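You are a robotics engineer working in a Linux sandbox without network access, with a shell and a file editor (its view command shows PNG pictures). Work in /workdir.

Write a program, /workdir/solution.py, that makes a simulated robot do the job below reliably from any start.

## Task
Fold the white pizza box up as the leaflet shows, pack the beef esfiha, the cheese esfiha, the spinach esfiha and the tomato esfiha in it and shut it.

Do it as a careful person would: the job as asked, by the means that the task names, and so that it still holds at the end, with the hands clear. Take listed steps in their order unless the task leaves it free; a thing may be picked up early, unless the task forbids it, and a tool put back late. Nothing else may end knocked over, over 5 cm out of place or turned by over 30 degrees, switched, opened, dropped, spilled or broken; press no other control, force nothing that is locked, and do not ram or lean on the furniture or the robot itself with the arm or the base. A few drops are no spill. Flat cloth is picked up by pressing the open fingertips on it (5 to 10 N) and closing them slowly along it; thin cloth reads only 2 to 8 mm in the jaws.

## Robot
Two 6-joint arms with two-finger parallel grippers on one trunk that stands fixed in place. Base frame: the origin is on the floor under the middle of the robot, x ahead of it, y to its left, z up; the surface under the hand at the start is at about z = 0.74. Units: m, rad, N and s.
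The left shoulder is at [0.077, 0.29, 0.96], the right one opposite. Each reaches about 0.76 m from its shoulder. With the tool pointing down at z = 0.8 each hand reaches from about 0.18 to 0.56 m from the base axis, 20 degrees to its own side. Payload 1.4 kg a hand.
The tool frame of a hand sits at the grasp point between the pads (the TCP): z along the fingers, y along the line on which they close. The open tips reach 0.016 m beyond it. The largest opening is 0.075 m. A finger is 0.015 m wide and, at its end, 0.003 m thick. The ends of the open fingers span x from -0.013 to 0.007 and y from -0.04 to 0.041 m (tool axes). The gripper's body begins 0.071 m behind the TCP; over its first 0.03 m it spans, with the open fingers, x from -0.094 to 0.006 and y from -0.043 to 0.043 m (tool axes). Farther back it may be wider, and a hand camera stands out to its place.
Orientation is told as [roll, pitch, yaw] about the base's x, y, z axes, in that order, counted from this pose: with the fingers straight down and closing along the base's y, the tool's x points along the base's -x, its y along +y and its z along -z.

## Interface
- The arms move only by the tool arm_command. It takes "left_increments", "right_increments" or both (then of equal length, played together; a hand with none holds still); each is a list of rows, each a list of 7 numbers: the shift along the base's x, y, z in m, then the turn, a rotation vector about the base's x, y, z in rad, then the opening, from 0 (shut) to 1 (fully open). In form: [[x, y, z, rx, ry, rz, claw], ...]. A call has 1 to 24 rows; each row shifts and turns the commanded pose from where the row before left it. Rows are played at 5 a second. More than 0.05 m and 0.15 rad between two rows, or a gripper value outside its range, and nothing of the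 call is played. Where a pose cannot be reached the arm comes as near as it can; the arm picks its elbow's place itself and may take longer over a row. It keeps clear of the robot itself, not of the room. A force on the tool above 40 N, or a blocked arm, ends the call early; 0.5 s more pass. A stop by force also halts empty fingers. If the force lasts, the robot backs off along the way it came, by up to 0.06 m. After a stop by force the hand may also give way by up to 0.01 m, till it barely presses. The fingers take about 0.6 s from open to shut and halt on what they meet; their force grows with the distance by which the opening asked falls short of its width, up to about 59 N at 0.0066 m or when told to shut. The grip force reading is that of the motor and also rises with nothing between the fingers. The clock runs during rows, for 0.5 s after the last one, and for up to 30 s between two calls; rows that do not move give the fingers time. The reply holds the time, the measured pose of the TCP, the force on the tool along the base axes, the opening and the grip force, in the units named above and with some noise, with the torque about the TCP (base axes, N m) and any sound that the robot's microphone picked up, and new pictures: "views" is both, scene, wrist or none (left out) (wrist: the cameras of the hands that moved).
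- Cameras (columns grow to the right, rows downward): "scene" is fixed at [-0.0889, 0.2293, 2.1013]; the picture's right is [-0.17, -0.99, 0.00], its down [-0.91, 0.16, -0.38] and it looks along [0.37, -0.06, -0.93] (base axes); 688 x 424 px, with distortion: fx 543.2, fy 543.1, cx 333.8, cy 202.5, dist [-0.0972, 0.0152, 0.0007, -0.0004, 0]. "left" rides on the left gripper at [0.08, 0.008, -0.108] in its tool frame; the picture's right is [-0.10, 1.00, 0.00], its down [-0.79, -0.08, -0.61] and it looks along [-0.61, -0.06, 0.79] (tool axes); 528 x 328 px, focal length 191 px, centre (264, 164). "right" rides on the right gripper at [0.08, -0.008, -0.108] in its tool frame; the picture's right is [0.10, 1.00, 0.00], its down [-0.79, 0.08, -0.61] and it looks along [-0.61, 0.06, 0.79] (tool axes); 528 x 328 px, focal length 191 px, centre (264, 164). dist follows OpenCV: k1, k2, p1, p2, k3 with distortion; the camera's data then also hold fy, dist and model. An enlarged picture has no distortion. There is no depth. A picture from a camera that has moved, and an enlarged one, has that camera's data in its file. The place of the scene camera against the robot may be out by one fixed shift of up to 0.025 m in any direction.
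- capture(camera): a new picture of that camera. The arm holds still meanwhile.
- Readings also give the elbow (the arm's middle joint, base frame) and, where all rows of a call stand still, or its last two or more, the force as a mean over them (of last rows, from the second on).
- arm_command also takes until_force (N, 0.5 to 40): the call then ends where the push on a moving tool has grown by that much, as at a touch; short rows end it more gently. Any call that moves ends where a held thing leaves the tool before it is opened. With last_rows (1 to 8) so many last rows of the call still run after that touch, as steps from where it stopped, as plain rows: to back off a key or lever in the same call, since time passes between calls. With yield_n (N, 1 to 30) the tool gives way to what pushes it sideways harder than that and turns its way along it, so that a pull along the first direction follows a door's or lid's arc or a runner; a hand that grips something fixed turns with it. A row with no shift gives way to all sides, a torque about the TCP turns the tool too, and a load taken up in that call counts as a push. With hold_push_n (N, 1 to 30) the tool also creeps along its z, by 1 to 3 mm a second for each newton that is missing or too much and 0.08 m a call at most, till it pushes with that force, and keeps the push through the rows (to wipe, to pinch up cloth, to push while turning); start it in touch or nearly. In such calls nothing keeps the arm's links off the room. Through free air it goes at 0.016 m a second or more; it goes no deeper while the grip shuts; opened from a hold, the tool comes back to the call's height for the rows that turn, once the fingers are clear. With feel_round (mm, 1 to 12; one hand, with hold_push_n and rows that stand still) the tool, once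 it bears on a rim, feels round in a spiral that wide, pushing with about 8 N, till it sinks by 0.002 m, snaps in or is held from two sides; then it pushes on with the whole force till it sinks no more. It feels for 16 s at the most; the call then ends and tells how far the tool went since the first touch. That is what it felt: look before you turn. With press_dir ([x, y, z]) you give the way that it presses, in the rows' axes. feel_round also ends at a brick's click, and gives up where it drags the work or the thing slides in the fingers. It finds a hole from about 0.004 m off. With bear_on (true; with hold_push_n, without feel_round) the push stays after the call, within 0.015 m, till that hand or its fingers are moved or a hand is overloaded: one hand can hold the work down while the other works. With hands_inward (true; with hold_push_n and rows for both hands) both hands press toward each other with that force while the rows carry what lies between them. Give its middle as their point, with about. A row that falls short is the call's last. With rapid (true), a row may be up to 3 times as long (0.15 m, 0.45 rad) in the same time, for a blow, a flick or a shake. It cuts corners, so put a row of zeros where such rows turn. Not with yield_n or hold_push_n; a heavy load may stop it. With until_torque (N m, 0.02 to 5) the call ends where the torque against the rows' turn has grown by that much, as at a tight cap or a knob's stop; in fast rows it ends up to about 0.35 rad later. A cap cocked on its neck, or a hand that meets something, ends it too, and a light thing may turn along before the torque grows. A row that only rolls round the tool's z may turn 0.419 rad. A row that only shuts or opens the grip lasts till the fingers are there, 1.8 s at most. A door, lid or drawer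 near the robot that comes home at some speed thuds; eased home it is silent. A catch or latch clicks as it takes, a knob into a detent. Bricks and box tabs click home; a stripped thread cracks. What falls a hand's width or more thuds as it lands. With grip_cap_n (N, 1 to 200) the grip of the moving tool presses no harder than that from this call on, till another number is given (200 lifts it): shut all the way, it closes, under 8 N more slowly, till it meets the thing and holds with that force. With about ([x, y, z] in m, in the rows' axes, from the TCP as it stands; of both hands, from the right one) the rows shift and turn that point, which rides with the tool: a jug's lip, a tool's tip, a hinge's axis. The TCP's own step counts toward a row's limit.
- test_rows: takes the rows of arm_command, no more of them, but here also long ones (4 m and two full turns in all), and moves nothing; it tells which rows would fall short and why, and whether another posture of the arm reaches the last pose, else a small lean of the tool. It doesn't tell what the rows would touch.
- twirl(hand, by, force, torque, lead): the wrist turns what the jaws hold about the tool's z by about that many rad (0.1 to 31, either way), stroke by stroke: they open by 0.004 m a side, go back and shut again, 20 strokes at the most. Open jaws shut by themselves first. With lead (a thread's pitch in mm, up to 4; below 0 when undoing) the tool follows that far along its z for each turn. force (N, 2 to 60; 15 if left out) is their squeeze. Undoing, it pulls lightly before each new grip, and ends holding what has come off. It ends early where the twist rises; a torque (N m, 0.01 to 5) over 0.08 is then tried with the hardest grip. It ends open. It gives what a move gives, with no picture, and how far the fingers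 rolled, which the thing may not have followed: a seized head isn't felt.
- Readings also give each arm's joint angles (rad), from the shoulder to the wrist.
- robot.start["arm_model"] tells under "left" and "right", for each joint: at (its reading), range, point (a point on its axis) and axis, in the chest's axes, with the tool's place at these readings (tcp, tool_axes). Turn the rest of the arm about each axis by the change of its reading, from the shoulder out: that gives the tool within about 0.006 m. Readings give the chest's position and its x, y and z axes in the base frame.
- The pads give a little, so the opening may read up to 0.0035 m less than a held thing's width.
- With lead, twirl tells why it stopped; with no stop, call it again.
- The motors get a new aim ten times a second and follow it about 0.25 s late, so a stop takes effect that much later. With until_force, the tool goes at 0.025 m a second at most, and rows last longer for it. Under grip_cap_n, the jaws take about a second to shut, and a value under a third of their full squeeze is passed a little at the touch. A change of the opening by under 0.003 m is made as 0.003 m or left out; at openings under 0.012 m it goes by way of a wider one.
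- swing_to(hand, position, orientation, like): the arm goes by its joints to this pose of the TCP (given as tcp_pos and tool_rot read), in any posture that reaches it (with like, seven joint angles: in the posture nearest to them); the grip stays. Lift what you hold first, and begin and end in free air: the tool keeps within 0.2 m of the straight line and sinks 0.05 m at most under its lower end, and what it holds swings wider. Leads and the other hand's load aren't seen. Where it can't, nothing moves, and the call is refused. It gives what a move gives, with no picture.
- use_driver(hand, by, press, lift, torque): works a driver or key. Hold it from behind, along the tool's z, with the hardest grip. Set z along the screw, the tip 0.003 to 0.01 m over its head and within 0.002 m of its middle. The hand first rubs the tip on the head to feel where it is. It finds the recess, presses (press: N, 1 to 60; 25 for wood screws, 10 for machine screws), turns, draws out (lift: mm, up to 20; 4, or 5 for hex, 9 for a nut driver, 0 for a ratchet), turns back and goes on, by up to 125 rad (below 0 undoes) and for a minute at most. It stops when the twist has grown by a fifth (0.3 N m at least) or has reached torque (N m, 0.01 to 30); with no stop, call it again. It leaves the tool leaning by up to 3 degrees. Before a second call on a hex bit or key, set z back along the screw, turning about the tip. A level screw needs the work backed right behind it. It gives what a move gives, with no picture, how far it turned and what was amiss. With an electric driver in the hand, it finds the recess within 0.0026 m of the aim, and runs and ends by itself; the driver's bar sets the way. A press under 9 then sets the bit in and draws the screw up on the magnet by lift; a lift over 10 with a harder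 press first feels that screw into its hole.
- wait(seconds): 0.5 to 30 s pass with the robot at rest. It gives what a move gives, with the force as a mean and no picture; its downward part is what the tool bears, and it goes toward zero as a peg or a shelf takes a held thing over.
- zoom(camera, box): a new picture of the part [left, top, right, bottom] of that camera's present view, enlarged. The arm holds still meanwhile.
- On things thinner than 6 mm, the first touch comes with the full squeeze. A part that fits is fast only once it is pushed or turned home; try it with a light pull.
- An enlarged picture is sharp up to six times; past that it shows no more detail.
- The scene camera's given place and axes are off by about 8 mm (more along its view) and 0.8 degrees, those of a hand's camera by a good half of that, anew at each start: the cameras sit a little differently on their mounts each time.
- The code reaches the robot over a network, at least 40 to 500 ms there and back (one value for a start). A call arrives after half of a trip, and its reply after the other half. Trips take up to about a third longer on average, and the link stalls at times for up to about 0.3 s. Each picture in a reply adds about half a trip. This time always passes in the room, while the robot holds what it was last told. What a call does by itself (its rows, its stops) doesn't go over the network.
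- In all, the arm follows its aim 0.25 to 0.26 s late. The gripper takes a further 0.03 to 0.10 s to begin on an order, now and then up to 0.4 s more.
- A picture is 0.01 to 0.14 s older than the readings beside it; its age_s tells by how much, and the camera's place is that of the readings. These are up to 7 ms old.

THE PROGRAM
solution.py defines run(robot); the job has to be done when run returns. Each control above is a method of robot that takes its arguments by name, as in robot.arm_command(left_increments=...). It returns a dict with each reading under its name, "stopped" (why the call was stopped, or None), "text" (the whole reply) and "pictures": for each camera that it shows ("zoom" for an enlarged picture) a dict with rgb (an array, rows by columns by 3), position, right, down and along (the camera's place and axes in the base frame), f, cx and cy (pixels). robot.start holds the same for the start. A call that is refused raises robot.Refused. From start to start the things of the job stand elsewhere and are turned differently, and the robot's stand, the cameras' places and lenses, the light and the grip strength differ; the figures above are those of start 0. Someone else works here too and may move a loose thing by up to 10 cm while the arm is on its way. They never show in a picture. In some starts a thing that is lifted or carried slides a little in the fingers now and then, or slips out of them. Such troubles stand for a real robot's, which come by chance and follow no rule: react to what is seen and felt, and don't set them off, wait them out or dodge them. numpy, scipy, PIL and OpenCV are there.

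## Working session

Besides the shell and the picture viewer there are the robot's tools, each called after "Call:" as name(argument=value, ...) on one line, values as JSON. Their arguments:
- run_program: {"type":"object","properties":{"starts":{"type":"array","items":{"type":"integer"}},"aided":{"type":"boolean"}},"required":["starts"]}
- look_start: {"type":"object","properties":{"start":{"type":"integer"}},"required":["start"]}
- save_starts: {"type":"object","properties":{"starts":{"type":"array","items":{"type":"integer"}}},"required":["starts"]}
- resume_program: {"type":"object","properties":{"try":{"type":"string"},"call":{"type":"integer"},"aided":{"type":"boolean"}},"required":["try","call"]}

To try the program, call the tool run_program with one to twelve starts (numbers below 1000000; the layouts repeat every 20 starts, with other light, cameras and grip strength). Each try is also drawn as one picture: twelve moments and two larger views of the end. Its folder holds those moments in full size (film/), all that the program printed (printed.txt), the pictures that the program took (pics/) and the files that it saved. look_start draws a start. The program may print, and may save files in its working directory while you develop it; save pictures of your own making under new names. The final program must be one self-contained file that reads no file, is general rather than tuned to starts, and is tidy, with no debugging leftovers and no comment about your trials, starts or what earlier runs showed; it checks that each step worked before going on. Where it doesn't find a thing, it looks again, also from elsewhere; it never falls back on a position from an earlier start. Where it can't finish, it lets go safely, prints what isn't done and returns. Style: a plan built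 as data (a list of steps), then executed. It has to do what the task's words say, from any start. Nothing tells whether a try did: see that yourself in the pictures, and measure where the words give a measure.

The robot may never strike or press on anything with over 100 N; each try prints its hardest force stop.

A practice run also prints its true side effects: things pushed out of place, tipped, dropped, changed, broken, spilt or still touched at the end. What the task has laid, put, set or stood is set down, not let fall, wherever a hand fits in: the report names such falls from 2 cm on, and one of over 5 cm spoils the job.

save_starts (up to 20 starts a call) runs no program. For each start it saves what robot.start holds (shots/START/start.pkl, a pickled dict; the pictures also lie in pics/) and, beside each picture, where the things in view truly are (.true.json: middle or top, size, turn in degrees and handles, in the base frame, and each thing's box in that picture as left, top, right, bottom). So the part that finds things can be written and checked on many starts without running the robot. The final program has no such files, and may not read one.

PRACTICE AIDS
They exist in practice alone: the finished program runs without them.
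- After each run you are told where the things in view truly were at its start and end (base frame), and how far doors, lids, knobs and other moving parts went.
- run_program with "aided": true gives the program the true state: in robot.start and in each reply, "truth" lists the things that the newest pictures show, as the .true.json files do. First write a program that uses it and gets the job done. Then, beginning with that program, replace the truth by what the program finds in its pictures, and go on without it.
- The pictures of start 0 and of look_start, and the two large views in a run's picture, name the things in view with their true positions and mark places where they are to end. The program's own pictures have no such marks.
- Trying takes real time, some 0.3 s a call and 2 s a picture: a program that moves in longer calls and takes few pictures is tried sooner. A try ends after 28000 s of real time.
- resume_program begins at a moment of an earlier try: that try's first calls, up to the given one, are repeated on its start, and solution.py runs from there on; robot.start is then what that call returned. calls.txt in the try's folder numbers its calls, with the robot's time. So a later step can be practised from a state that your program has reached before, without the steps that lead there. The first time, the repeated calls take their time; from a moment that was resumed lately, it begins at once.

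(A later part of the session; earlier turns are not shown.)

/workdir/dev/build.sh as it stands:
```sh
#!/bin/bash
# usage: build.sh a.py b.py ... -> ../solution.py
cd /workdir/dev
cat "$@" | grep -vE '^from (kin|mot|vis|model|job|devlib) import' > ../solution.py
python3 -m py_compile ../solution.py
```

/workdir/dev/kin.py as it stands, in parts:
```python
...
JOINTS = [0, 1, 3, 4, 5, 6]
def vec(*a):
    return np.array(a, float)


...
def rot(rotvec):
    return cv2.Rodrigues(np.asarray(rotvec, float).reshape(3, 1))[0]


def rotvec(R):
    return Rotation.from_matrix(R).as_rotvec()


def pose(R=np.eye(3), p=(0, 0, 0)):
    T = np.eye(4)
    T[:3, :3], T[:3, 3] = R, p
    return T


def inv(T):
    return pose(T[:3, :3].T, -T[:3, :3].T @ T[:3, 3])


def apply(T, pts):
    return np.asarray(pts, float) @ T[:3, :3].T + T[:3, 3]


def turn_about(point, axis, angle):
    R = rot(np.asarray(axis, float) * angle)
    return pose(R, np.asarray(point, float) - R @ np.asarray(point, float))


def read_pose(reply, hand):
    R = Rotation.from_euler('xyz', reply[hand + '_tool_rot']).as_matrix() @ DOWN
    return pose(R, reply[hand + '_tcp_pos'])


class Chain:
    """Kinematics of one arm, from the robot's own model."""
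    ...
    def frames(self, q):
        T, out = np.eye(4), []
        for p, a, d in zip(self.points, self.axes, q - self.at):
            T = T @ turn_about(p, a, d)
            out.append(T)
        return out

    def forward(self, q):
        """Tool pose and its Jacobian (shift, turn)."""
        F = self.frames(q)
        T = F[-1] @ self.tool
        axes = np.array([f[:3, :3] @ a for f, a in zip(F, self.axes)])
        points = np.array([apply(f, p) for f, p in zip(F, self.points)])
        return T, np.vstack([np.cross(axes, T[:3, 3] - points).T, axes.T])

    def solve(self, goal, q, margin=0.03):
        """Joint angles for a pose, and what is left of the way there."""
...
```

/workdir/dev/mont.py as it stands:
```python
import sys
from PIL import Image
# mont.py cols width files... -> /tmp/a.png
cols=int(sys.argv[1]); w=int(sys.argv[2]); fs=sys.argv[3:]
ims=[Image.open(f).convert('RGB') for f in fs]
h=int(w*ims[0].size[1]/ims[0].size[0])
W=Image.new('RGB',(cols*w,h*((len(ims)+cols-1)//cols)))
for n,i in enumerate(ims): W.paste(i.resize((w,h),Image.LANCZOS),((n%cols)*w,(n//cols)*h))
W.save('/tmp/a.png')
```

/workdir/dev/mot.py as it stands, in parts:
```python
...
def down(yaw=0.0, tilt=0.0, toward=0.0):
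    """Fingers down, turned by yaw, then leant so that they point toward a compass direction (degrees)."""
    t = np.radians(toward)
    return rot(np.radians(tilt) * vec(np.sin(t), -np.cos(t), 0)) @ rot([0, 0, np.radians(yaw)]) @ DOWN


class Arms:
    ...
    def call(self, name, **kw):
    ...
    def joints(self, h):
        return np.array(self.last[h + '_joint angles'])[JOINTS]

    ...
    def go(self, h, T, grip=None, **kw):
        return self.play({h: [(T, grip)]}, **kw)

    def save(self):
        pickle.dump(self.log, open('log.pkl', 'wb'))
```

```bash
cd /workdir/dev
cat > model.py <<'E'
from kin import *

TABLE = 0.74
CARD = 0.003


def _panels():
    """The die-cut in mm: name -> (parent, hinge point, hinge axis, outline). u across, v toward the lid."""
    def both(half):
        return half + [(-u, v) for u, v in half[::-1]]
    P = {
        'base': (None, (0, 0), (1, 0), both([(91.5, -96.6), (91.5, 96.6)])),
        'front': ('base', (0, -96.6), (-1, 0), both([(92.4, -144.5), (92.4, -96.6)])),
        'top': ('front', (0, -144.5), (-1, 0), both([(88.3, -151.4), (88.3, -144.5)])),
        'inner': ('top', (0, -151.4), (-1, 0), both([(33, -197), (35, -200), (65.5, -200), (67.5, -197), (85.3, -197), (88, -151.4)])),
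        'back': ('base', (0, 96.6), (1, 0), both([(91, 96.6), (91, 144.7)])),
        'lid': ('back', (0, 144.7), (1, 0), both([(87, 144.7), (87, 327.5)])),
        'flap': ('lid', (0, 327.5), (1, 0), both([(82, 327.5), (70.6, 366.7)])),
    }
    for s, tag in ((-1, 'N'), (1, 'F')):
        def side(pts):
            return [(s * u, v) for u, v in pts][::s]
        P['side' + tag] = ('base', (s * 91.5, 0), (0, -s), side([(91.5, -93.3), (139.2, -93.3), (139.2, 93.3), (91.5, 93.3)]))
        P['fear' + tag] = ('side' + tag, (s * 116, -93.2), (-1, 0), side([(94.3, -152.6), (126.9, -152.6), (137, -133), (137, -93.2), (94.3, -93.2)]))
        P['bear' + tag] = ('side' + tag, (s * 116, 93.2), (1, 0), side([(94.3, 93.2), (137, 93.2), (137, 128.2), (127, 148), (94.3, 148)]))
        P['wing' + tag] = ('lid', (s * 87, 236), (0, -s), side([(87, 150.8), (94.5, 152.2), (103, 157.8), (110.7, 166.9), (119, 179.3), (126.6, 194), (126.6, 304.5), (87, 320)]))
    return {k: (p, vec(*h, 0) / 1000, vec(*a, 0), np.array(o, float) / 1000) for k, (p, h, a, o) in P.items()}


PANELS = _panels()
FOLDS = [k for k in PANELS if k != 'base']


def panel_poses(base, angles):
    """Pose of each panel's middle plane (flat coordinates -> world); angles in degrees."""
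    out = {'base': base}
    for name in FOLDS:
        parent, point, axis, _ = PANELS[name]
        out[name] = out[parent] @ turn_about(point, axis, np.radians(angles.get(name, 0)))
    return out


def box_pose(x, y, yaw):
    return pose(rot([0, 0, yaw]), [x, y, TABLE + CARD / 2])
E
cat > devlib.py <<'E'
from model import *
TN={'left side':'sideN','right side':'sideF','left front ear':'fearN','right front ear':'fearF','left back ear':'bearN','right back ear':'bearF','front wall':'front','wall top':'top','inner wall':'inner','back wall':'back','lid':'lid','left lid wing':'wingN','right lid wing':'wingF'}
def things(r):
    t=r.get('truth') or []
    return {x['name']:x for x in (t['things'] if isinstance(t,dict) else t)}
def true_angles(r):
    return {TN.get(k[16:],k[16:]):x['now'] for k,x in things(r).items() if 'now' in x}
def true_box(r):
    T=things(r)
    if 'white pizza box' not in T: return None
    b=T['white pizza box']; src=[[0,0]]; dst=[b['centre'][:2]]
    for k,p in (('left side',(-.0915,0)),('right side',(.0915,0)),('front wall',(0,-.0966)),('back wall',(0,.0966))):
        if 'white pizza box '+k in T: src.append(p); dst.append(T['white pizza box '+k]['pivot'][:2])
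    src=np.array(src,float); dst=np.array(dst); yaw=np.radians(b['yaw'])
    if len(src)>2:
        a=src-src.mean(0); c=dst-dst.mean(0)
        yaw=np.arctan2((a[:,0]*c[:,1]-a[:,1]*c[:,0]).sum(),(a*c).sum())
    t=dst.mean(0)-rot([0,0,yaw])[:2,:2]@src.mean(0)
    return box_pose(t[0],t[1],yaw)
E
cat > e2.py <<'E'
def run(robot):
    A=Arms(robot)
    rng=np.random.default_rng(0)
    B=true_box(robot.start)
    park={'left':pose(down(40),[0.2,0.62,1.0]),'right':pose(down(0),[0.3,-0.4,1.0])}
    for h,o in (('left','right'),('right','left')):
        A.go(o,park[o]); n=0
        while n<22:
            if h=='left':
                p=apply(B,[rng.uniform(-.08,.08),rng.uniform(-.15,.2),rng.uniform(.06,.16)])
                R=down(rng.uniform(-80,50),rng.uniform(0,30),rng.uniform(-180,180))
            else:
                p=apply(B,[rng.uniform(-.08,.08),rng.uniform(-.2,.0),rng.uniform(.06,.16)])
                R=down(rng.uniform(-10,90),rng.uniform(0,40),rng.uniform(0,120))
            G=pose(R,p)
            q,e=A.chain[h].solve(G,A.joints(h),.15)
            if e>1e-3: continue
            A.go(h,G,float(n%4!=3)); A.call('capture',camera=h); n+=1
    A.save()
E
./build.sh kin.py mot.py model.py devlib.py e2.py; python3 -c "
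import pickle
for i in range(0,20,3):
    s=pickle.load(open(f'../shots/{i}/start.pkl','rb')); print(i,[(c,p['f'],p['cx'],p['cy'],p.get('dist'),p['rgb'].shape) for c,p in s['pictures'].items()])"
```

```text
0 [('scene', 543.2, 333.8, 202.5, array([-0.0972,  0.0152,  0.0007, -0.0004,  0.    ]), (424, 688, 3)), ('right', 190.6, 264.0, 164.0, None, (328, 528, 3)), ('left', 190.6, 264.0, 164.0, None, (328, 528, 3))]
3 [('scene', 398.0, 333.8, 202.5, array([-0.0972,  0.0152,  0.0007, -0.0004,  0.    ]), (424, 688, 3)), ('right', 190.6, 264.0, 164.0, None, (328, 528, 3)), ('left', 190.6, 264.0, 164.0, None, (328, 528, 3))]
6 [('scene', 405.9, 333.8, 202.5, array([-0.0972,  0.0152,  0.0007, -0.0004,  0.    ]), (424, 688, 3)), ('right', 190.6, 264.0, 164.0, None, (328, 528, 3)), ('left', 190.6, 264.0, 164.0, None, (328, 528, 3))]
9 [('scene', 416.2, 333.8, 202.5, array([-0.0972,  0.0152,  0.0007, -0.0004,  0.    ]), (424, 688, 3)), ('right', 190.6, 264.0, 164.0, None, (328, 528, 3)), ('left', 190.6, 264.0, 164.0, None, (328, 528, 3))]
12 [('scene', 384.3, 333.8, 202.5, array([-0.0972,  0.0152,  0.0007, -0.0004,  0.    ]), (424, 688, 3)), ('right', 190.6, 264.0, 164.0, None, (328, 528, 3)), ('left', 190.6, 264.0, 164.0, None, (328, 528, 3))]
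15 [('scene', 543.2, 333.8, 202.5, array([-0.0972,  0.0152,  0.0007, -0.0004,  0.    ]), (424, 688, 3)), ('right', 190.6, 264.0, 164.0, None, (328, 528, 3)), ('left', 190.6, 264.0, 164.0, None, (328, 528, 3))]
18 [('scene', 521.0, 333.8, 202.5, array([-0.0972,  0.0152,  0.0007, -0.0004,  0.    ]), (424, 688, 3)), ('right', 190.6, 264.0, 164.0, None, (328, 528, 3)), ('left', 190.6, 264.0, 164.0, None, (328, 528, 3))]
```

Call:
run_program(starts=[17,0], aided=true)

```text
start 17: the program ran to its end; ended at 107 s after 90 calls; force stops 0; side effects: none; picture: runs/005_start17/film.png
truly, at the start (base frame, m): white pizza box middle [0.381, 0.153, 0.741], turned 14.0 degrees; beef esfiha middle [0.253, -0.211, 0.752], turned -97.0 degrees; white pizza box inside top [0.381, 0.155, 0.743], turned 14.0 degrees; cheese esfiha middle [0.327, -0.163, 0.752], turned -27.0 degrees; spinach esfiha middle [0.388, -0.227, 0.752], turned 43.0 degrees; tomato esfiha middle [0.462, -0.179, 0.752], turned 113.0 degrees; esfiha tray middle [0.358, -0.195, 0.744], turned -97.0 degrees; white pizza box left side middle [0.269, 0.125, 0.741], turned to 0.0 degrees (shut 90.0, open 0.0); white pizza box left front ear middle [0.299, 0.006, 0.741], turned to -0.0 degrees (shut 90.0, open 0.0); white pizza box front wall middle [0.41, 0.036, 0.741], turned to -0.0 degrees (shut 90.0, open 0.0); white pizza box wall top middle [0.417, 0.009, 0.741], turned to -0.0 degrees (shut 90.0, open 0.0); white pizza box inner wall middle [0.424, -0.017, 0.741], turned to 0.0 degrees (shut 90.0, open 0.0); white pizza box left back ear middle [0.24, 0.242, 0.741], turned to 0.0 degrees (shut 90.0, open 0.0); white pizza box back wall middle [0.352, 0.27, 0.741], turned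 to -0.0 degrees (shut 90.0, open 0.0); white pizza box right side middle [0.494, 0.181, 0.741], turned to 0.0 degrees (shut 90.0, open 0.0); white pizza box right front ear middle [0.523, 0.062, 0.741], turned to -0.0 degrees (shut 90.0, open 0.0)
truly, at the end (base frame, m): white pizza box middle [0.381, 0.153, 0.741], turned 14.0 degrees; beef esfiha middle [0.253, -0.211, 0.752], turned -97.0 degrees; white pizza box inside top [0.381, 0.155, 0.743], turned 14.0 degrees; cheese esfiha middle [0.327, -0.163, 0.752], turned -27.0 degrees; spinach esfiha middle [0.388, -0.227, 0.752], turned 43.0 degrees; tomato esfiha middle [0.462, -0.179, 0.752], turned 113.0 degrees; white pizza box front wall middle [0.41, 0.036, 0.741], turned to -0.0 degrees (shut 90.0, open 0.0); white pizza box wall top middle [0.417, 0.009, 0.741], turned to -0.0 degrees (shut 90.0, open 0.0); white pizza box inner wall middle [0.424, -0.017, 0.741], turned to 0.0 degrees (shut 90.0, open 0.0); white pizza box right front ear middle [0.523, 0.062, 0.741], turned to -0.0 degrees (shut 90.0, open 0.0); white pizza box left front ear middle [0.299, 0.006, 0.741], turned to -0.0 degrees (shut 90.0, open 0.0); white pizza box right side middle [0.494, 0.181, 0.741], turned to 0.0 degrees (shut 90.0, open 0.0); white pizza box left side middle [0.269, 0.125, 0.741], turned to 0.0 degrees (shut 90.0, open 0.0); esfiha tray middle [0.358, -0.195, 0.744], turned -97.0 degrees; pizza box leaflet middle [0.651, -0.056, 0.873], turned -91.0 degrees; white pizza box back wall middle [0.352, 0.27, 0.741], turned to -0.0 degrees (shut 90.0, open 0.0)
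truly, parts that move: white pizza box left side turns from 90 (shut) to 0 (open) degrees: 0 at the start, 0 to 0 on the way, 0 at the end; white pizza box left front ear turns from 90 (shut) to 0 (open) degrees: -0 at the start, -0 to -0 on the way, -0 at the end; white pizza box front wall turns from 90 (shut) to 0 (open) degrees: -0 at the start, -0 to -0 on the way, -0 at the end; white pizza box wall top turns from 90 (shut) to 0 (open) degrees: -0 at the start, -0 to -0 on the way, -0 at the end; white pizza box inner wall turns from 90 (shut) to 0 (open) degrees: 0 at the start, 0 to 0 on the way, 0 at the end; white pizza box left back ear turns from 90 (shut) to 0 (open) degrees: 0 at the start, 0 to 0 on the way, 0 at the end; white pizza box back wall turns from 90 (shut) to 0 (open) degrees: -0 at the start, -0 to -0 on the way, -0 at the end; white pizza box right side turns from 90 (shut) to 0 (open) degrees: 0 at the start, 0 to 0 on the way, 0 at the end

start 0: the program ran to its end; ended at 132 s after 90 calls; force stops 0; side effects: none; picture: runs/005_start0/film.png
truly, at the start (base frame, m): white pizza box middle [0.376, 0.246, 0.741], turned 3.0 degrees; beef esfiha middle [0.319, -0.226, 0.752], turned -78.0 degrees; white pizza box inside top [0.376, 0.248, 0.743], turned 3.0 degrees; cheese esfiha middle [0.374, -0.156, 0.752], turned -8.0 degrees; spinach esfiha middle [0.452, -0.197, 0.752], turned 62.0 degrees; tomato esfiha middle [0.506, -0.127, 0.752], turned 132.0 degrees; white pizza box left front ear middle [0.266, 0.119, 0.741], turned to -0.0 degrees (shut 90.0, open 0.0); white pizza box front wall middle [0.381, 0.126, 0.741], turned to -0.0 degrees (shut 90.0, open 0.0); white pizza box wall top middle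 [0.382, 0.098, 0.741], turned to -0.0 degrees (shut 90.0, open 0.0); white pizza box inner wall middle [0.384, 0.071, 0.741], turned to 0.0 degrees (shut 90.0, open 0.0); white pizza box left side middle [0.26, 0.241, 0.741], turned to 0.0 degrees (shut 90.0, open 0.0); esfiha tray middle [0.413, -0.177, 0.744], turned -78.0 degrees; white pizza box right front ear middle [0.497, 0.129, 0.741], turned to -0.0 degrees (shut 90.0, open 0.0); white pizza box right side middle [0.491, 0.251, 0.741], turned to 0.0 degrees (shut 90.0, open 0.0); white pizza box left back ear middle [0.255, 0.361, 0.741], turned to 0.0 degrees (shut 90.0, open 0.0); white pizza box back wall middle [0.37, 0.367, 0.741], turned to -0.0 degrees (shut 90.0, open 0.0)
truly, at the end (base frame, m): white pizza box middle [0.376, 0.246, 0.741], turned 3.0 degrees; white pizza box inside top [0.376, 0.248, 0.743], turned 3.0 degrees; spinach esfiha middle [0.452, -0.197, 0.752], turned 62.0 degrees; tomato esfiha middle [0.506, -0.127, 0.752], turned 132.0 degrees; white pizza box front wall middle [0.381, 0.126, 0.741], turned to -0.0 degrees (shut 90.0, open 0.0); white pizza box wall top middle [0.382, 0.098, 0.741], turned to -0.0 degrees (shut 90.0, open 0.0); white pizza box inner wall middle [0.384, 0.071, 0.741], turned to 0.0 degrees (shut 90.0, open 0.0); white pizza box right front ear middle [0.497, 0.129, 0.741], turned to -0.0 degrees (shut 90.0, open 0.0); white pizza box right side middle [0.491, 0.251, 0.741], turned to 0.0 degrees (shut 90.0, open 0.0); white pizza box left front ear middle [0.266, 0.119, 0.741], turned to -0.0 degrees (shut 90.0, open 0.0); white pizza box left side middle [0.26, 0.241, 0.741], turned to 0.0 degrees (shut 90.0, open 0.0); white pizza box back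 wall middle [0.37, 0.367, 0.741], turned to -0.0 degrees (shut 90.0, open 0.0); white pizza box left lid wing middle [0.259, 0.481, 0.741], turned to 0.0 degrees (shut 90.0, open 0.0); white pizza box right back ear middle [0.486, 0.372, 0.741], turned to 0.0 degrees (shut 90.0, open 0.0); white pizza box lid flap middle [0.36, 0.593, 0.741], turned to 0.0 degrees (shut 90.0, open 0.0); pizza box leaflet middle [0.69, -0.003, 0.873], turned -89.0 degrees
truly, parts that move: white pizza box left front ear turns from 90 (shut) to 0 (open) degrees: -0 at the start, -0 to -0 on the way, -0 at the end; white pizza box front wall turns from 90 (shut) to 0 (open) degrees: -0 at the start, -0 to -0 on the way, -0 at the end; white pizza box wall top turns from 90 (shut) to 0 (open) degrees: -0 at the start, -0 to -0 on the way, -0 at the end; white pizza box inner wall turns from 90 (shut) to 0 (open) degrees: 0 at the start, 0 to 0 on the way, 0 at the end; white pizza box left side turns from 90 (shut) to 0 (open) degrees: 0 at the start, 0 to 0 on the way, 0 at the end; white pizza box right front ear turns from 90 (shut) to 0 (open) degrees: -0 at the start, -0 to -0 on the way, -0 at the end; white pizza box right side turns from 90 (shut) to 0 (open) degrees: 0 at the start, 0 to 0 on the way, 0 at the end; white pizza box left back ear turns from 90 (shut) to 0 (open) degrees: 0 at the start, 0 to 0 on the way, 0 at the end
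```

```bash
cd /workdir/dev; cat > t4.py <<'E'
from devlib import *
import pickle
L=pickle.load(open('../runs/005_start17/log.pkl','rb'))
caps=[l for l in L if l[1]=='capture']
print({k:(v if k!='truth' else len(v)) for k,v in caps[0][3].items() if k!='text'}.keys(), caps[0][3]['text'][:200])
B=true_box(L[0][3]) if true_box(L[0][3]) is not None else true_box(caps[0][3])
ims=[]
for l in [caps[i] for i in (0,3,7,24,27,30)]:
    c=list(l[5].values())[0]; im=c['rgb'].copy()
    for k,(par,h,a,o) in PANELS.items():
        d=apply(B,np.c_[o,np.full(len(o),CARD/2)])-c['position']
        z=d@c['along']
        if z.min()<.02: continue
        px=np.c_[d@c['right']/z*c['f']+c['cx'],d@c['down']/z*c['f']+c['cy']]
        cv2.polylines(im,[np.int32(px)],True,(255,0,0),1)
    ims.append(im)
cv2.imwrite('/tmp/a.png',np.vstack([np.hstack(ims[:3]),np.hstack(ims[3:])])[...,::-1])
E
python3 t4.py 2>&1 | head -c 2000
```

```text
dict_keys(['stopped', 'taken', 'truth']) taken
```

View /tmp/a.png

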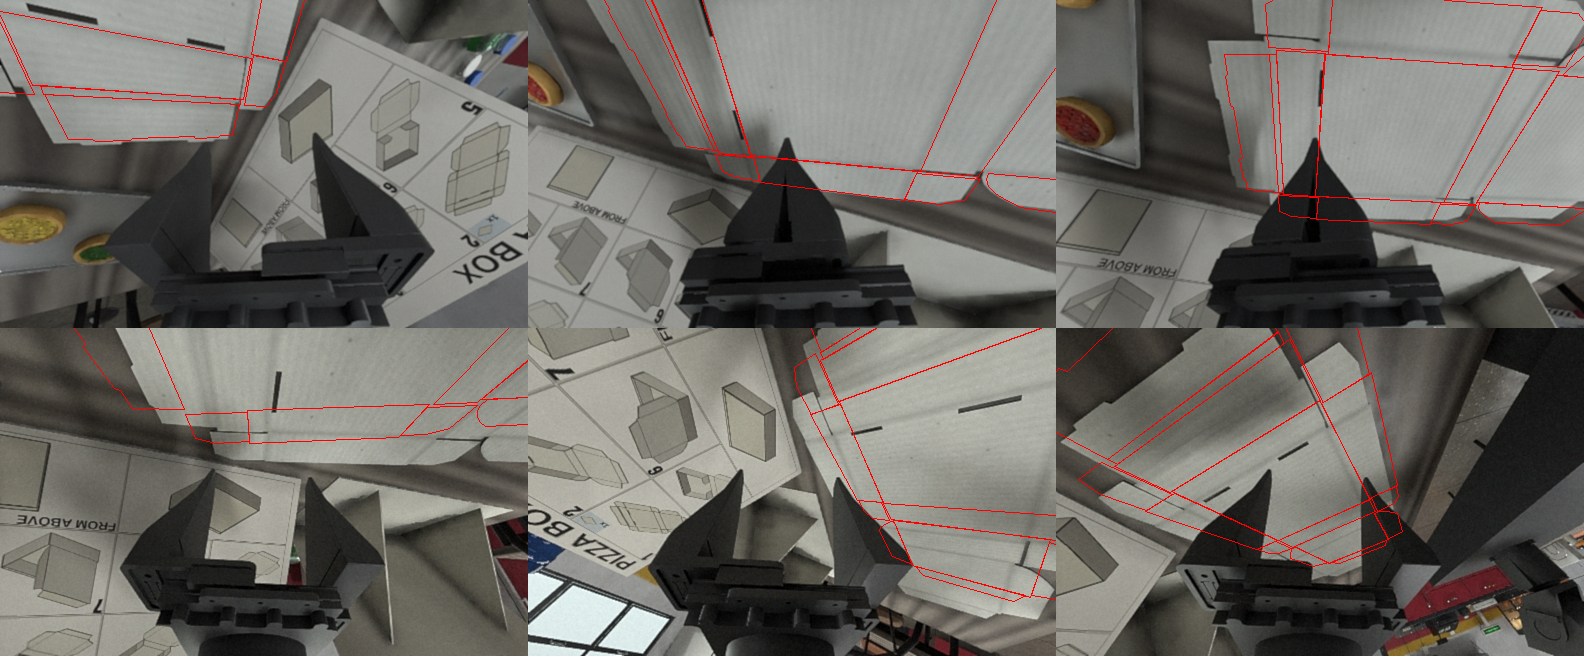

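```bash
cd /workdir/dev; cat > vis.py <<'E'
from model import *
from scipy.linalg import block_diag


class View:
    """A picture with its camera; T is the present belief of the camera's pose."""

    def __init__(self, pic, T=None, hidden=None):
        u, _, vt = np.linalg.svd(np.c_[pic['right'], pic['down'], pic['along']])
        self.given = pose(u @ vt, pic['position'])
        self.T = self.given.copy() if T is None else T
        self.f, self.c = float(pic['f']), vec(pic['cx'] - .5, pic['cy'] - .5)
        self.rgb = np.ascontiguousarray(pic['rgb'])
        self.size = vec(*self.rgb.shape[1::-1])
        if pic.get('dist') is not None:
            K = np.array([[self.f, 0, self.c[0]], [0, pic.get('fy', self.f), self.c[1]], [0, 0, 1]])
            flat = np.array([[self.f, 0, self.c[0]], [0, self.f, self.c[1]], [0, 0, 1]])
            self.rgb = cv2.undistort(self.rgb, K, np.asarray(pic['dist'], float), None, flat)
        self.gray = np.log(cv2.GaussianBlur(self.rgb.astype('f4').mean(2), (0, 0), .7) + 25)
        self.hidden = np.zeros(self.gray.shape, bool) if hidden is None else hidden
        self._near = None

    def project(self, pts):
        q = apply(inv(self.T), pts)
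        return q[..., :2] / np.maximum(q[..., 2:], 1e-3) * self.f + self.c, q[..., 2]

    def rays(self, px):
        d = (np.asarray(px, float) - self.c) / self.f
        return np.concatenate([d, np.ones(d.shape[:-1] + (1,))], -1) @ self.T[:3, :3].T

    def on_level(self, px, z):
        d = self.rays(px)
        return self.T[:3, 3] + d * ((z - self.T[2, 3]) / d[..., 2:])

    def sees(self, px, depth, rim=3):
        ok = (depth > .02) & (px >= rim).all(-1) & (px < self.size - 1 - rim).all(-1)
        i = np.clip(px, 0, self.size - 1).astype(int)
        return ok & ~self.hidden[i[..., 1], i[..., 0]]

    def nearness(self):
        """Distance to the nearest edge, for 16 directions of the way from bright to dark."""
        if self._near is None:
            g = cv2.GaussianBlur(self.gray, (0, 0), .8)
            gx, gy = cv2.Sobel(g, cv2.CV_32F, 1, 0) / 8, cv2.Sobel(g, cv2.CV_32F, 0, 1) / 8
            edge = (cv2.Canny(np.int16(gx * 4000), np.int16(gy * 4000), 50, 110, L2gradient=True) > 0) & ~self.hidden
            way = np.arctan2(-gy, -gx)
            self._near = np.array([cv2.distanceTransform(np.uint8(~(edge & (np.cos(way - a) > .92))), cv2.DIST_L2, 3)
                                   for a in np.arange(16) * np.pi / 8])
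        return self._near


def _rim_points(step=.006):
    """Points along the cut edges of the card: panel, place, outward direction."""
    names, pts, outs = [], [], []
    loops = [(k, p[3], 1) for k, p in PANELS.items()]
    loops += [('base', vec((a, -92.3), (b, -92.3), (b, -87.7), (a, -87.7)) / 1000, -1) for a, b in ((31.7, 68.3), (-68.3, -31.7))]
    for name, o, sign in loops:
        nxt = np.roll(o, -1, 0)
        sign *= np.sign((o[:, 0] * nxt[:, 1] - o[:, 1] * nxt[:, 0]).sum())
        kin = [k for k, p in PANELS.items() if p[0] == name or k == PANELS[name][0]]
        for a, b in zip(o, nxt):
            length = np.linalg.norm(b - a)
            n = max(1, int(round(length / step)))
            out = sign * vec((b - a)[1], -(b - a)[0]) / length
            for t in (np.arange(n) + .5) / n if length > .004 else []:
                p = a + t * (b - a)
                if not any(inside(PANELS[k][3], p[None] + out * .0008)[0] for k in kin):
                    names.append(name), pts.append([*p, 0]), outs.append([*out, 0])
    return np.array(names), np.array(pts), np.array(outs)


def inside(outline, pts):
    a, b = outline, np.roll(outline, -1, 0)
    x, y = pts[:, :1], pts[:, 1:2]
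    cross = (a[:, 1] > y) != (b[:, 1] > y)
    at = a[:, 0] + (y - a[:, 1]) * (b[:, 0] - a[:, 0]) / (b[:, 1] - a[:, 1] + 1e-12)
    return (cross & (x < at)).sum(1) % 2 == 1


RIM_PANEL, RIM_POINT, RIM_OUT = _rim_points()


def _lineage(name):
    return [] if name == 'base' else [name] + _lineage(PANELS[name][0])


RIM_MOVED_BY = np.array([[k in _lineage(n) for k in FOLDS] for n in RIM_PANEL])


def card_along(poses, eye, pts):
    """For the ray from the eye through each point: where (1 = at the point) it meets each panel, or inf."""
    out = np.full((len(pts), len(poses)), np.inf)
    for j, (name, T) in enumerate(poses.items()):
        e, q = apply(inv(T), eye), apply(inv(T), pts)
        t = e[2] / (e[2] - q[:, 2] + 1e-12)
        hit = (t > 0) & inside(PANELS[name][3], e[:2] + t[:, None] * (q[:, :2] - e[:2]))
        out[hit, j] = t[hit]
    return out


def rim_in_view(view, base, angles):
    """The card's edges as this view should show them, with how they move with the camera, the box and its folds."""
    poses = panel_poses(base, angles)
    eye = view.T[:3, 3]
    P, out, up = np.zeros((3,) + RIM_POINT.shape)
    own = np.zeros((len(P), len(poses)), bool)
    for j, (name, T) in enumerate(poses.items()):
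        m = own[:, j] = RIM_PANEL == name
        P[m], out[m], up[m] = apply(T, RIM_POINT[m]), RIM_OUT[m] @ T[:3, :3].T, T[:3, 2]
    ray = P - eye
    dist = np.linalg.norm(ray, axis=1)
    across = np.cross(ray, np.cross(out, up))
    across *= (np.sign((across * out).sum(1)) / np.linalg.norm(across, axis=1))[:, None]
    P = P + up * (CARD / 2 * np.sign((across * up).sum(1)))[:, None]
    px, depth = view.project(P)
    keep = view.sees(px, depth)
    t = card_along(poses, eye, P - across * .0005)
    keep &= ~((t < 1 - .002 / dist[:, None]) & ~own).any(1)
    t = card_along(poses, eye, P + across * (2.5 * dist / view.f)[:, None])
    t[own] = np.inf
    gap = (t.min(1) - 1) * dist
    keep &= gap > .006
    P, px, depth, out, up, across = P[keep], px[keep], depth[keep], out[keep], up[keep], across[keep]
    R = view.T[:3, :3]
    lens = (R.T[None, :2] - ((px - view.c) / view.f)[:, :, None] * R[:, 2]) * (view.f / depth)[:, None, None]
    along = np.einsum('nij,nj->ni', lens, np.cross(out, up))
    normal = along[:, ::-1] * [1, -1] / np.linalg.norm(along, axis=1)[:, None]
    normal *= np.sign(np.einsum('ni,nij,nj->n', normal, lens, across))[:, None]
    I = np.eye(3)
    moves = [np.broadcast_to(-a, P.shape) for a in I] + [np.cross(P - eye, a) for a in I]
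    moves += [np.broadcast_to(a, P.shape) for a in I] + [np.cross(a, P - base[:3, 3]) for a in I]
    for j, name in enumerate(FOLDS):
        T, (_, point, axis, _) = poses[name], PANELS[name]
        moves.append(np.cross(T[:3, :3] @ axis, P - apply(T, point)) * RIM_MOVED_BY[keep, j:j + 1])
    return dict(px=px, normal=normal, free=np.isinf(gap[keep]), panel=RIM_PANEL[keep], P=P, J=lens @ np.stack(moves, -1))


def edge_offsets(view, rim, reach):
    """How far along its normal each rim point finds an edge, and how clear that edge is."""
    s = np.arange(-np.ceil(reach) - 2, np.ceil(reach) + 2.1, .5)
    n = rim['normal']
    at = rim['px'][:, None, None] + s[:, None, None] * n[:, None, None] + vec(-1.5, 0, 1.5)[:, None] * (n[:, ::-1] * [1, -1])[:, None, None]
    at = at.reshape(len(n), -1, 2).astype('f4')
    line = cv2.remap(view.gray, at, None, cv2.INTER_LINEAR, borderMode=cv2.BORDER_REPLICATE).reshape(len(n), -1, 3).mean(2)
    blind = cv2.remap(np.uint8(view.hidden), at, None, cv2.INTER_NEAREST).reshape(len(n), -1, 3).any(2)
    drop, s = line[:, :-4] - line[:, 4:], s[2:-2]
    drop = np.where(rim['free'][:, None], np.maximum(drop, -.4 * drop), np.abs(drop)) * ~blind[:, 2:-2]
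    peak = np.zeros_like(drop, bool)
    peak[:, 1:-1] = (drop[:, 1:-1] >= drop[:, :-2]) & (drop[:, 1:-1] > drop[:, 2:])
    best = np.clip((np.sqrt(drop) * peak * np.exp(-(s / reach) ** 2)).argmax(1), 1, len(s) - 2)
    a, b, c = (drop[np.arange(len(n)), best + k] for k in (-1, 0, 1))
    clear = np.clip((b - .02) / .08, 0, 1) * peak[np.arange(len(n)), best]
    return s[best] + .25 * np.clip((a - c) / (a - 2 * b + c - 1e-9), -1, 1), clear


def nudged(T, d):
    return pose(rot(d[3:6]) @ T[:3, :3], T[:3, 3] + d[:3])


class Fit:
    """Fits the cameras' poses, the box's pose and its folds to the edges in some views.
    The spreads are square roots of the covariances: one per view (6 rows), the box's (6), the folds' (degrees)."""

    def __init__(self, views, view_spreads, base, base_spread, angles, angle_spread):
        self.views, self.starts = views, [v.T.copy() for v in views]
        self.base0, self.angles0 = base, vec(*[angles.get(k, 0) for k in FOLDS])
        self.S = block_diag(*view_spreads, np.diag(base_spread), np.diag(np.radians([angle_spread.get(k, 0) for k in FOLDS])))
        self.S = self.S[:, np.abs(self.S).max(0) > 0]
        self.set(np.zeros(self.S.shape[1]))

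    def set(self, z):
        self.z, d, n = z, self.S @ z, 6 * len(self.views)
        for i, v in enumerate(self.views):
            v.T = nudged(self.starts[i], d[6 * i:])
        self.base = nudged(self.base0, d[n:])
        self.angles = dict(zip(FOLDS, self.angles0 + np.degrees(d[n + 6:])))

    def rims(self):
        out, n = [], 6 * len(self.views)
        for i, v in enumerate(self.views):
            rim = rim_in_view(v, self.base, self.angles)
            rim['J'] = rim['J'] @ np.r_[self.S[6 * i:6 * i + 6], self.S[n:]]
            if len(rim['px']):
                out.append((v, rim))
        return out

    def refine(self, reaches=(8, 6, 4, 3, 2.5, 2, 2)):
        for reach in reaches:
            rows, self.found = [], []
            for v, rim in self.rims():
                off, clear = edge_offsets(v, rim, reach)
                rows.append((np.einsum('ni,nij->nj', rim['normal'], rim['J']), off, clear))
                self.found.append((v, rim, off, clear))
            if not rows:
                self.score = self.share = 0
                self.cov = self.S @ self.S.T
                return self
            J, off, clear = (np.concatenate(x) for x in zip(*rows))
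            step = np.zeros(len(self.z))
            for scale in (1, .6, .35, .3):
                w = clear / (1 + ((off - J @ step) / (scale * reach)) ** 2) ** 2 / max(1, reach / 2) ** 2
                H = J.T @ (J * w[:, None]) + np.eye(len(step))
                step = np.linalg.solve(H, J.T @ (w * off) - self.z)
            self.set(self.z + step)
        hit = clear * np.exp(-(off - J @ step) ** 2 / 1.5)
        self.share, self.cov = hit.mean(), self.S @ np.linalg.inv(H) @ self.S.T
        self.score = (hit - .35).sum() - .5 * self.z @ self.z
        return self

    def search(self, tries=4, seed=0):
        """Random search over the whole spread, then refinement of the best guesses."""
        rng, best = np.random.default_rng(seed), None
        for attempt in range(tries + 1):
            self.set(np.zeros(len(self.z)))
            if attempt:
                zs = rng.normal(size=(1500, len(self.z)))
                for blur in (14, 10, 7, 5, 4, 3):
                    cost = (zs ** 2).sum(1) / 400
                    rims = self.rims()
                    for v, rim in rims:
                        pick = rng.permutation(len(rim['px']))[:120]
                        at = rim['px'][pick] + np.einsum('nij,sj->sni', rim['J'][pick], zs - self.z, optimize=True)
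                        way = np.round(np.arctan2(*rim['normal'][pick].T[::-1]) * 8 / np.pi).astype(int) % 16
                        x, y = np.clip(at, 0, v.size - 1).astype(int).transpose(2, 0, 1)
                        d = v.nearness()[way, y, x]
                        d = np.where(rim['free'][pick], d, np.minimum(d, v.nearness()[(way + 8) % 16, y, x]))
                        miss = np.where(v.sees(at, np.ones(x.shape), 0), np.minimum(d / blur, 1), .75)
                        cost += miss.mean(1) * len(rim['px']) / sum(len(r['px']) for _, r in rims)
                    top = zs[np.argsort(cost)[:40]]
                    self.set(top[:5].mean(0))
                    zs = top[rng.integers(0, 40, 1500) * rng.integers(0, 40, 1500) // 40]
                    zs = zs + rng.normal(size=(1500, 40)) @ (top - top.mean(0)) * .09 + .03 * rng.normal(size=zs.shape)
                self.set(top[0])
            self.refine()
            if best is None or self.score > best[0]:
                best = self.score, self.z
        self.set(best[1])
        return self.refine((2,))
E
cat >> devlib.py <<'E'
def draw(fit_or_view, base=None, angles=None, found=None):
    v=fit_or_view; im=v.rgb.copy()
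    im[v.hidden]=im[v.hidden]//2+np.uint8([0,0,60])
    rim=rim_in_view(v,base,angles)
    if len(rim['px']):
        off,clear=edge_offsets(v,rim,2)
        for p,o,c in zip(rim['px'],off,clear):
            cv2.circle(im,tuple(np.int32(np.round(p))),1,(0,220,0) if c>.3 and abs(o)<1.2 else (255,0,0),-1)
    return im
def sheet(ims,cols,path='/tmp/a.png',w=None):
    h,w0=ims[0].shape[:2]; w=w or w0; h=h*w//w0
    ims=[cv2.resize(i,(w,h),interpolation=cv2.INTER_AREA) for i in ims]
    while len(ims)%cols: ims.append(0*ims[0])
    cv2.imwrite(path,np.vstack([np.hstack(ims[i:i+cols]) for i in range(0,len(ims),cols)])[...,::-1])
E
sed -i '1s/.*/from vis import */' devlib.py
cat > t5.py <<'E'
from devlib import *
import pickle,sys,time
run=sys.argv[1]; st=int(run.split('start')[1])
L=pickle.load(open(f'../runs/{run}/log.pkl','rb'))
S=pickle.load(open(f'../shots/{st}/start.pkl','rb'))
B=next(true_box(l[3]) for l in L if true_box(l[3]) is not None and len(things(l[3]))>10)
ims=[];data=[]
for i,l in enumerate(L):
    if l[1]!='capture': continue
    h=l[2]['camera']; r=L[i-1][3]
    q=np.array(r[h+'_joint angles'])[JOINTS]; ch=Chain(S,h)
    T,J=ch.forward(q)
    v=View(l[5][h]); v.hidden[215:,110:420]=True; v.hidden[140:,170:360]=v.rgb[140:,170:360].max(2)<50
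    Jc=J.copy(); Jc[:3]+=np.cross(J[3:].T,v.T[:3,3]-T[:3,3]).T
    sp=np.c_[Jc*np.radians([1.5,1.5,1.5,2.5,2.5,2.5]),np.diag([.004]*3+[.01]*3)]
    t=time.time(); f=Fit([v],[sp],B,np.zeros(6),{},{}).search()
    mount=inv(read_pose(r,h))@v.given
    Tt=v.T@inv(mount); Tr=read_pose(r,h)
    data.append(dict(h=h,q=q,T=v.T,given=v.given,read=Tr,share=f.share,cov=f.cov[:6,:6],qprev=np.array(L[i-3][3].get(h+'_joint angles',np.zeros(7)))[JOINTS],open=r[h+'_opening'],mount=mount))
    if len(data)%3==0: print(h,'%.2f %.0f %.1fs'%(f.share,f.score,time.time()-t),np.round((Tt-Tr)[:3,3]*1000,1),np.round(np.degrees(rotvec(Tt[:3,:3]@Tr[:3,:3].T)),1))
    ims.append(draw(v,B,{}))
pickle.dump(data,open(f'/tmp/cal{st}.pkl','wb'))
print(np.round([d['share'] for d in data],2))
sheet(ims[::4],4,w=400)
E
python3 t5.py 005_start17 2>&1 | tail -20 | head -c 3000
```

```text
left 0.94 113 0.9s [ 4.3 10.3 -3.2] [1.7 0.3 0.5]
left 0.89 80 0.9s [ 4.7  9.6 -4.5] [1.8 0.2 0.8]
left 0.91 85 0.8s [ 9.1  7.  -5.1] [ 1.7 -0.1  0.7]
left 0.94 111 0.7s [ 4.9  6.9 -5.1] [1.2 0.9 0.8]
left 0.90 74 0.8s [ 4.7 -3.3 -4.9] [1.3 0.3 0.6]
left 0.82 48 0.8s [ 7.2  1.5 -3.2] [ 1.1 -0.1  0.5]
left 0.96 75 0.9s [ 2.4 -3.3 -5.1] [1.3 0.3 0.8]
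right 0.79 63 0.8s [ -2.6 -20.3  -8.7] [-4.   3.7  2.7]
right 0.77 66 0.8s [  3.1 -22.5   2.6] [-3.2  3.6  2.4]
right 0.93 148 0.8s [-16.2 -26.2 -16.5] [-4.4  6.2  2.4]
right 0.93 74 0.8s [-14.8 -33.7 -29.9] [-7.7  5.8  2.6]
right 0.89 79 0.8s [ -7.9 -12.6  -4.4] [-2.6  3.   2.4]
right 0.90 98 0.8s [  0.2 -22.9 -10. ] [-5.7  2.5  2.4]
right 0.90 118 0.7s [  4.1 -23.4  -2.4] [-3.9  3.1  2.3]
[0.94 0.88 0.94 0.92 0.88 0.89 0.84 0.88 0.91 0.74 0.85 0.94 0.85 0.88
 0.9  0.93 0.89 0.82 0.91 0.9  0.96 0.9  0.91 0.79 0.94 0.95 0.77 0.7
 0.84 0.93 0.87 0.91 0.93 0.95 0.91 0.89 0.89 0.95 0.9  0.85 0.91 0.9
 0.96 0.82]
```

View /tmp/a.png

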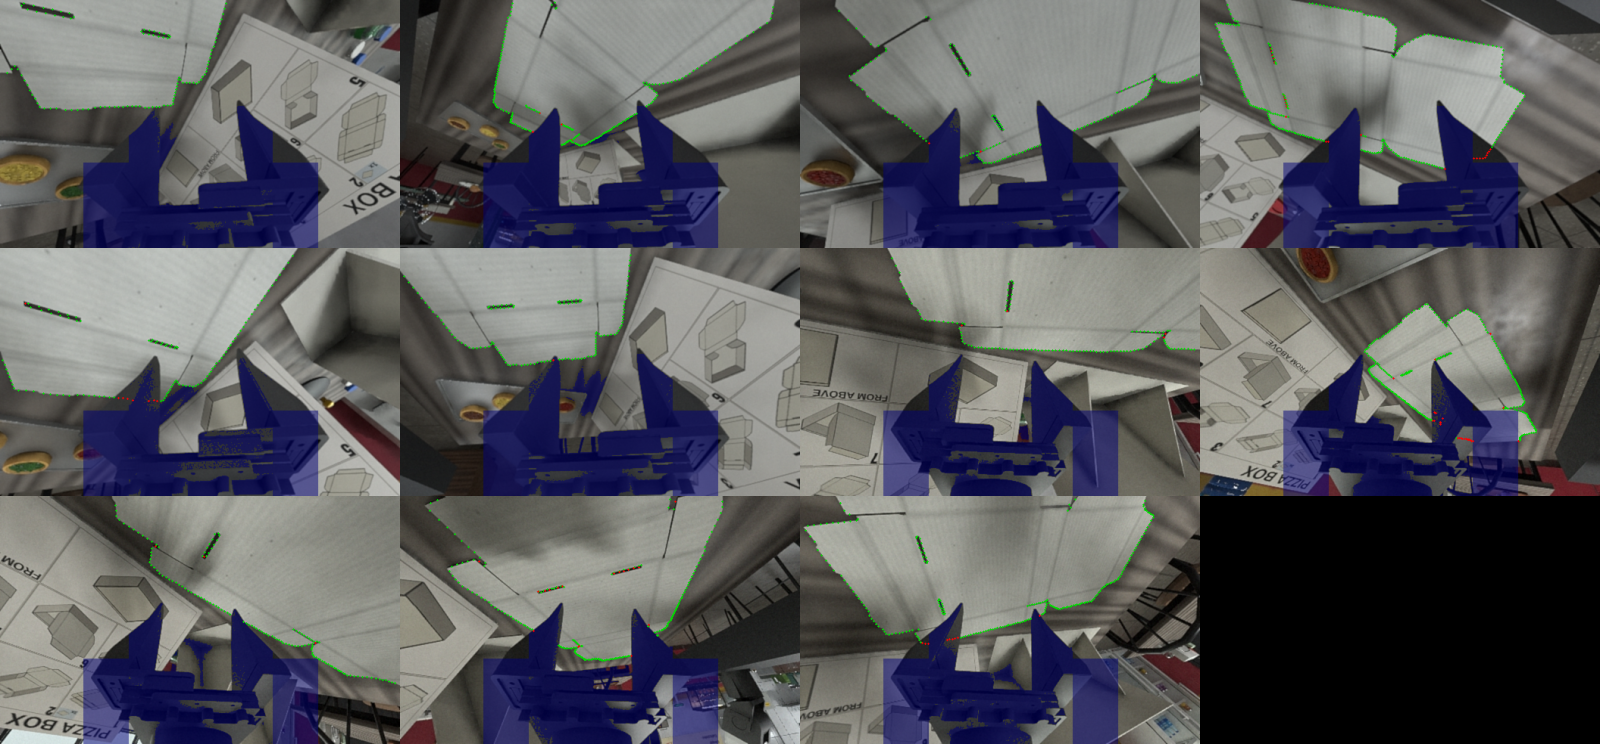

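```bash
cd /workdir/dev; python3 t5.py 005_start0 2>&1 | tail -5 | head -c 1000; cat > t6.py <<'E'
from devlib import *
import pickle,sys
from scipy.optimize import least_squares
np.set_printoptions(linewidth=200,suppress=True,precision=2)
def grav(ch,q):
    F=ch.frames(q); T=F[-1]@ch.tool
    P=[apply(f,p) for f,p in zip(F,ch.points)]; Ax=[f[:3,:3]@a for f,a in zip(F,ch.axes)]
    ms=[(1,1.3,(P[1]+P[2])/2),(2,.9,(P[2]+P[3])/2),(3,.45,(P[3]+P[4])/2),(4,.4,P[5]),(5,.7,apply(T,[-.04,0,-.1]))]
    return np.array([sum(np.cross(c-P[j],[0,0,-9.81*m])@Ax[j] for k,m,c in ms if k>=j) for j in range(6)])
fig=[]
for st in (17,0):
  S=pickle.load(open(f'../shots/{st}/start.pkl','rb'))
  for h in ('left','right'):
    D=[d for d in pickle.load(open(f'/tmp/cal{st}.pkl','rb')) if d['h']==h and d['share']>.72]
    ch=Chain(S,h); M=D[0]['mount']
    for d in D:
        d['g']=grav(ch,d['q']); d['s']=np.sign(d['q']-d['qprev'])
        d['W']=np.linalg.inv(np.linalg.cholesky(d['cov']+np.diag([.0004]*3+[.002]*3)**2))
    def res(x,mode,raw=False):
        out=[]
        for d in D:
            dq=x[:6].copy()
            if 'g' in mode: dq+=x[12:18]*d['g']
            if 's' in mode: dq+=x[18:24]*d['s']
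            if 'b' in mode: dq+=x[24:30]*np.tanh(d['g']/.03)
            if 'k' in mode: dq+=x[30:36]*(d['q']-ch.at)
            C=ch.forward(d['q']+dq)[0]@M@pose(rot(x[9:12]),x[6:9])
            e=np.r_[d['T'][:3,3]-C[:3,3],rotvec(d['T'][:3,:3]@C[:3,:3].T)]
            out.append((d['T']@inv(M)-C@inv(M))[:3,3]*1000 if raw else d['W']@e)
        if raw: return np.array(out)
        return np.r_[np.concatenate(out),x[:6]/.05,x[6:9]/.004,x[9:12]/.01,x[12:]/.03]
    for mode in ('','g','s','k','gs','gb','gsb','gsbk'):
        r=least_squares(res,np.zeros(36),args=(mode,),loss='soft_l1')
        x=r.x
        print(st,h,len(D),mode.ljust(4),'cost %.0f'%r.cost,'rms',res(x,mode,True).std(0),end=' ')
        if mode in('','gsb'): print('off',np.degrees(x[:6]),'mnt',x[6:9]*1000,np.degrees(x[9:12]),end='')
        if mode=='gsb': print('\n      g',np.degrees(x[12:18]),'s',np.degrees(x[18:24]),'b',np.degrees(x[24:30]),end='')
        print()
E
python3 t6.py | head -c 6000
```

```text
right 0.81 89 0.9s [ 6.2 -8.  -8. ] [-2.5  3.4 -2.2]
[0.65 0.96 0.77 0.96 0.88 0.87 0.89 0.94 0.93 0.88 0.61 0.94 0.93 0.89
 0.89 0.93 0.77 0.89 0.83 0.89 0.92 0.73 0.63 0.65 0.78 0.86 0.83 0.88
 0.86 0.83 0.91 0.76 0.7  0.92 0.67 0.77 0.85 0.91 0.84 0.86 0.7  0.81
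 0.7  0.75]
17 left 22      cost 126 rms [1.48 1.77 1.  ] off [-0.13  1.01 -0.78  0.94  0.75  0.46] mnt [1.81 3.02 7.2 ] [-0.41  0.39  0.15]
17 left 22 g    cost 84 rms [0.81 1.6  0.57] 
17 left 22 s    cost 111 rms [1.34 1.66 0.89] 
17 left 22 k    cost 71 rms [0.93 0.88 0.6 ] 
17 left 22 gs   cost 75 rms [0.75 1.37 0.57] 
17 left 22 gb   cost 78 rms [0.71 1.51 0.57] 
17 left 22 gsb  cost 68 rms [0.64 1.27 0.59] off [-0.17  1.33 -1.46  0.87  0.86  0.49] mnt [1.12 2.49 7.15] [-0.45  0.26  0.11]
      g [-0.   -0.09  0.26  0.27 -2.39  0.01] s [-0.12  0.01 -0.01 -0.   -0.08 -0.01] b [-0.    0.45 -0.49  0.14  0.27 -0.1 ]
17 left 22 gsbk cost 53 rms [0.55 0.74 0.53] 
17 right 21      cost 340 rms [3.29 2.71 4.78] off [-1.41  3.86 -4.84  5.91  0.11 -3.74] mnt [  0.81  -1.52 -10.14] [-0.01  0.69  0.2 ]
17 right 21 g    cost 329 rms [3.18 2.66 4.8 ] 
17 right 21 s    cost 305 rms [2.93 2.65 4.67] 
17 right 21 k    cost 320 rms [3.21 2.44 4.72] 
17 right 21 gs   cost 292 rms [2.72 2.55 4.62] 
17 right 21 gb   cost 328 rms [3.21 2.64 4.81] 
17 right 21 gsb  cost 291 rms [2.71 2.57 4.62] off [-1.35  1.61 -2.8   4.93  0.31 -3.58] mnt [ 0.08 -4.61 -6.76] [-0.08  0.96  0.31]
      g [-0.    0.13 -0.32  1.47  1.08  0.01] s [-0.16  0.12  0.3   0.32 -0.26 -0.03] b [ 0.    0.53 -0.79  1.04 -0.06 -0.02]
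17 right 21 gsbk cost 276 rms [2.58 2.57 4.11] 
0 left 20      cost 156 rms [1.44 3.07 1.06] off [-0.4   0.83 -0.62  0.92 -0.87  0.03] mnt [-2.05  3.71  1.58] [-0.1   0.03  0.13]
0 left 20 g    cost 127 rms [1.01 2.82 0.87] 
0 left 20 s    cost 133 rms [1.11 2.8  0.78] 
0 left 20 k    cost 94 rms [0.9  1.14 0.64] 
0 left 20 gs   cost 115 rms [0.9  2.54 0.76] 
0 left 20 gb   cost 124 rms [0.98 2.8  0.87] 
0 left 20 gsb  cost 111 rms [0.88 2.47 0.77] off [-0.44  1.03 -1.06  1.2  -0.75  0.03] mnt [-2.94  2.12  2.82] [-0.24 -0.07  0.09]
      g [ 0.   -0.08  0.13  0.75 -2.62  0.01] s [-0.14 -0.02  0.03 -0.04  0.1   0.01] b [ 0.    0.36 -0.37  0.03  0.34  0.12]
0 left 20 gsbk cost 82 rms [0.7  1.02 0.61] 
0 right 16      cost 118 rms [1.84 1.94 2.37] off [-1.32  1.64 -0.69  1.69 -0.2   1.41] mnt [-1.85  2.98  3.19] [-0.23  0.3   0.46]
0 right 16 g    cost 115 rms [1.77 2.07 2.41] 
0 right 16 s    cost 108 rms [1.8  1.92 2.45] 
0 right 16 k    cost 112 rms [1.82 2.05 2.4 ] 
0 right 16 gs   cost 106 rms [1.78 1.99 2.46] 
0 right 16 gb   cost 114 rms [1.78 2.07 2.42] 
0 right 16 gsb  cost 106 rms [1.78 1.99 2.46] off [-1.4   1.32  0.01  1.17 -0.31  1.34] mnt [-1.45  2.19  3.96] [-0.3   0.27  0.39]
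      g [-0.   -0.01 -0.15  0.47 -0.31  0.  ] s [-0.01  0.03  0.14  0.04 -0.08 -0.12] b [ 0.    0.44  0.    0.4   0.01 -0.1 ]
0 right 16 gsbk cost 103 rms [1.9  1.8  2.39] 
```

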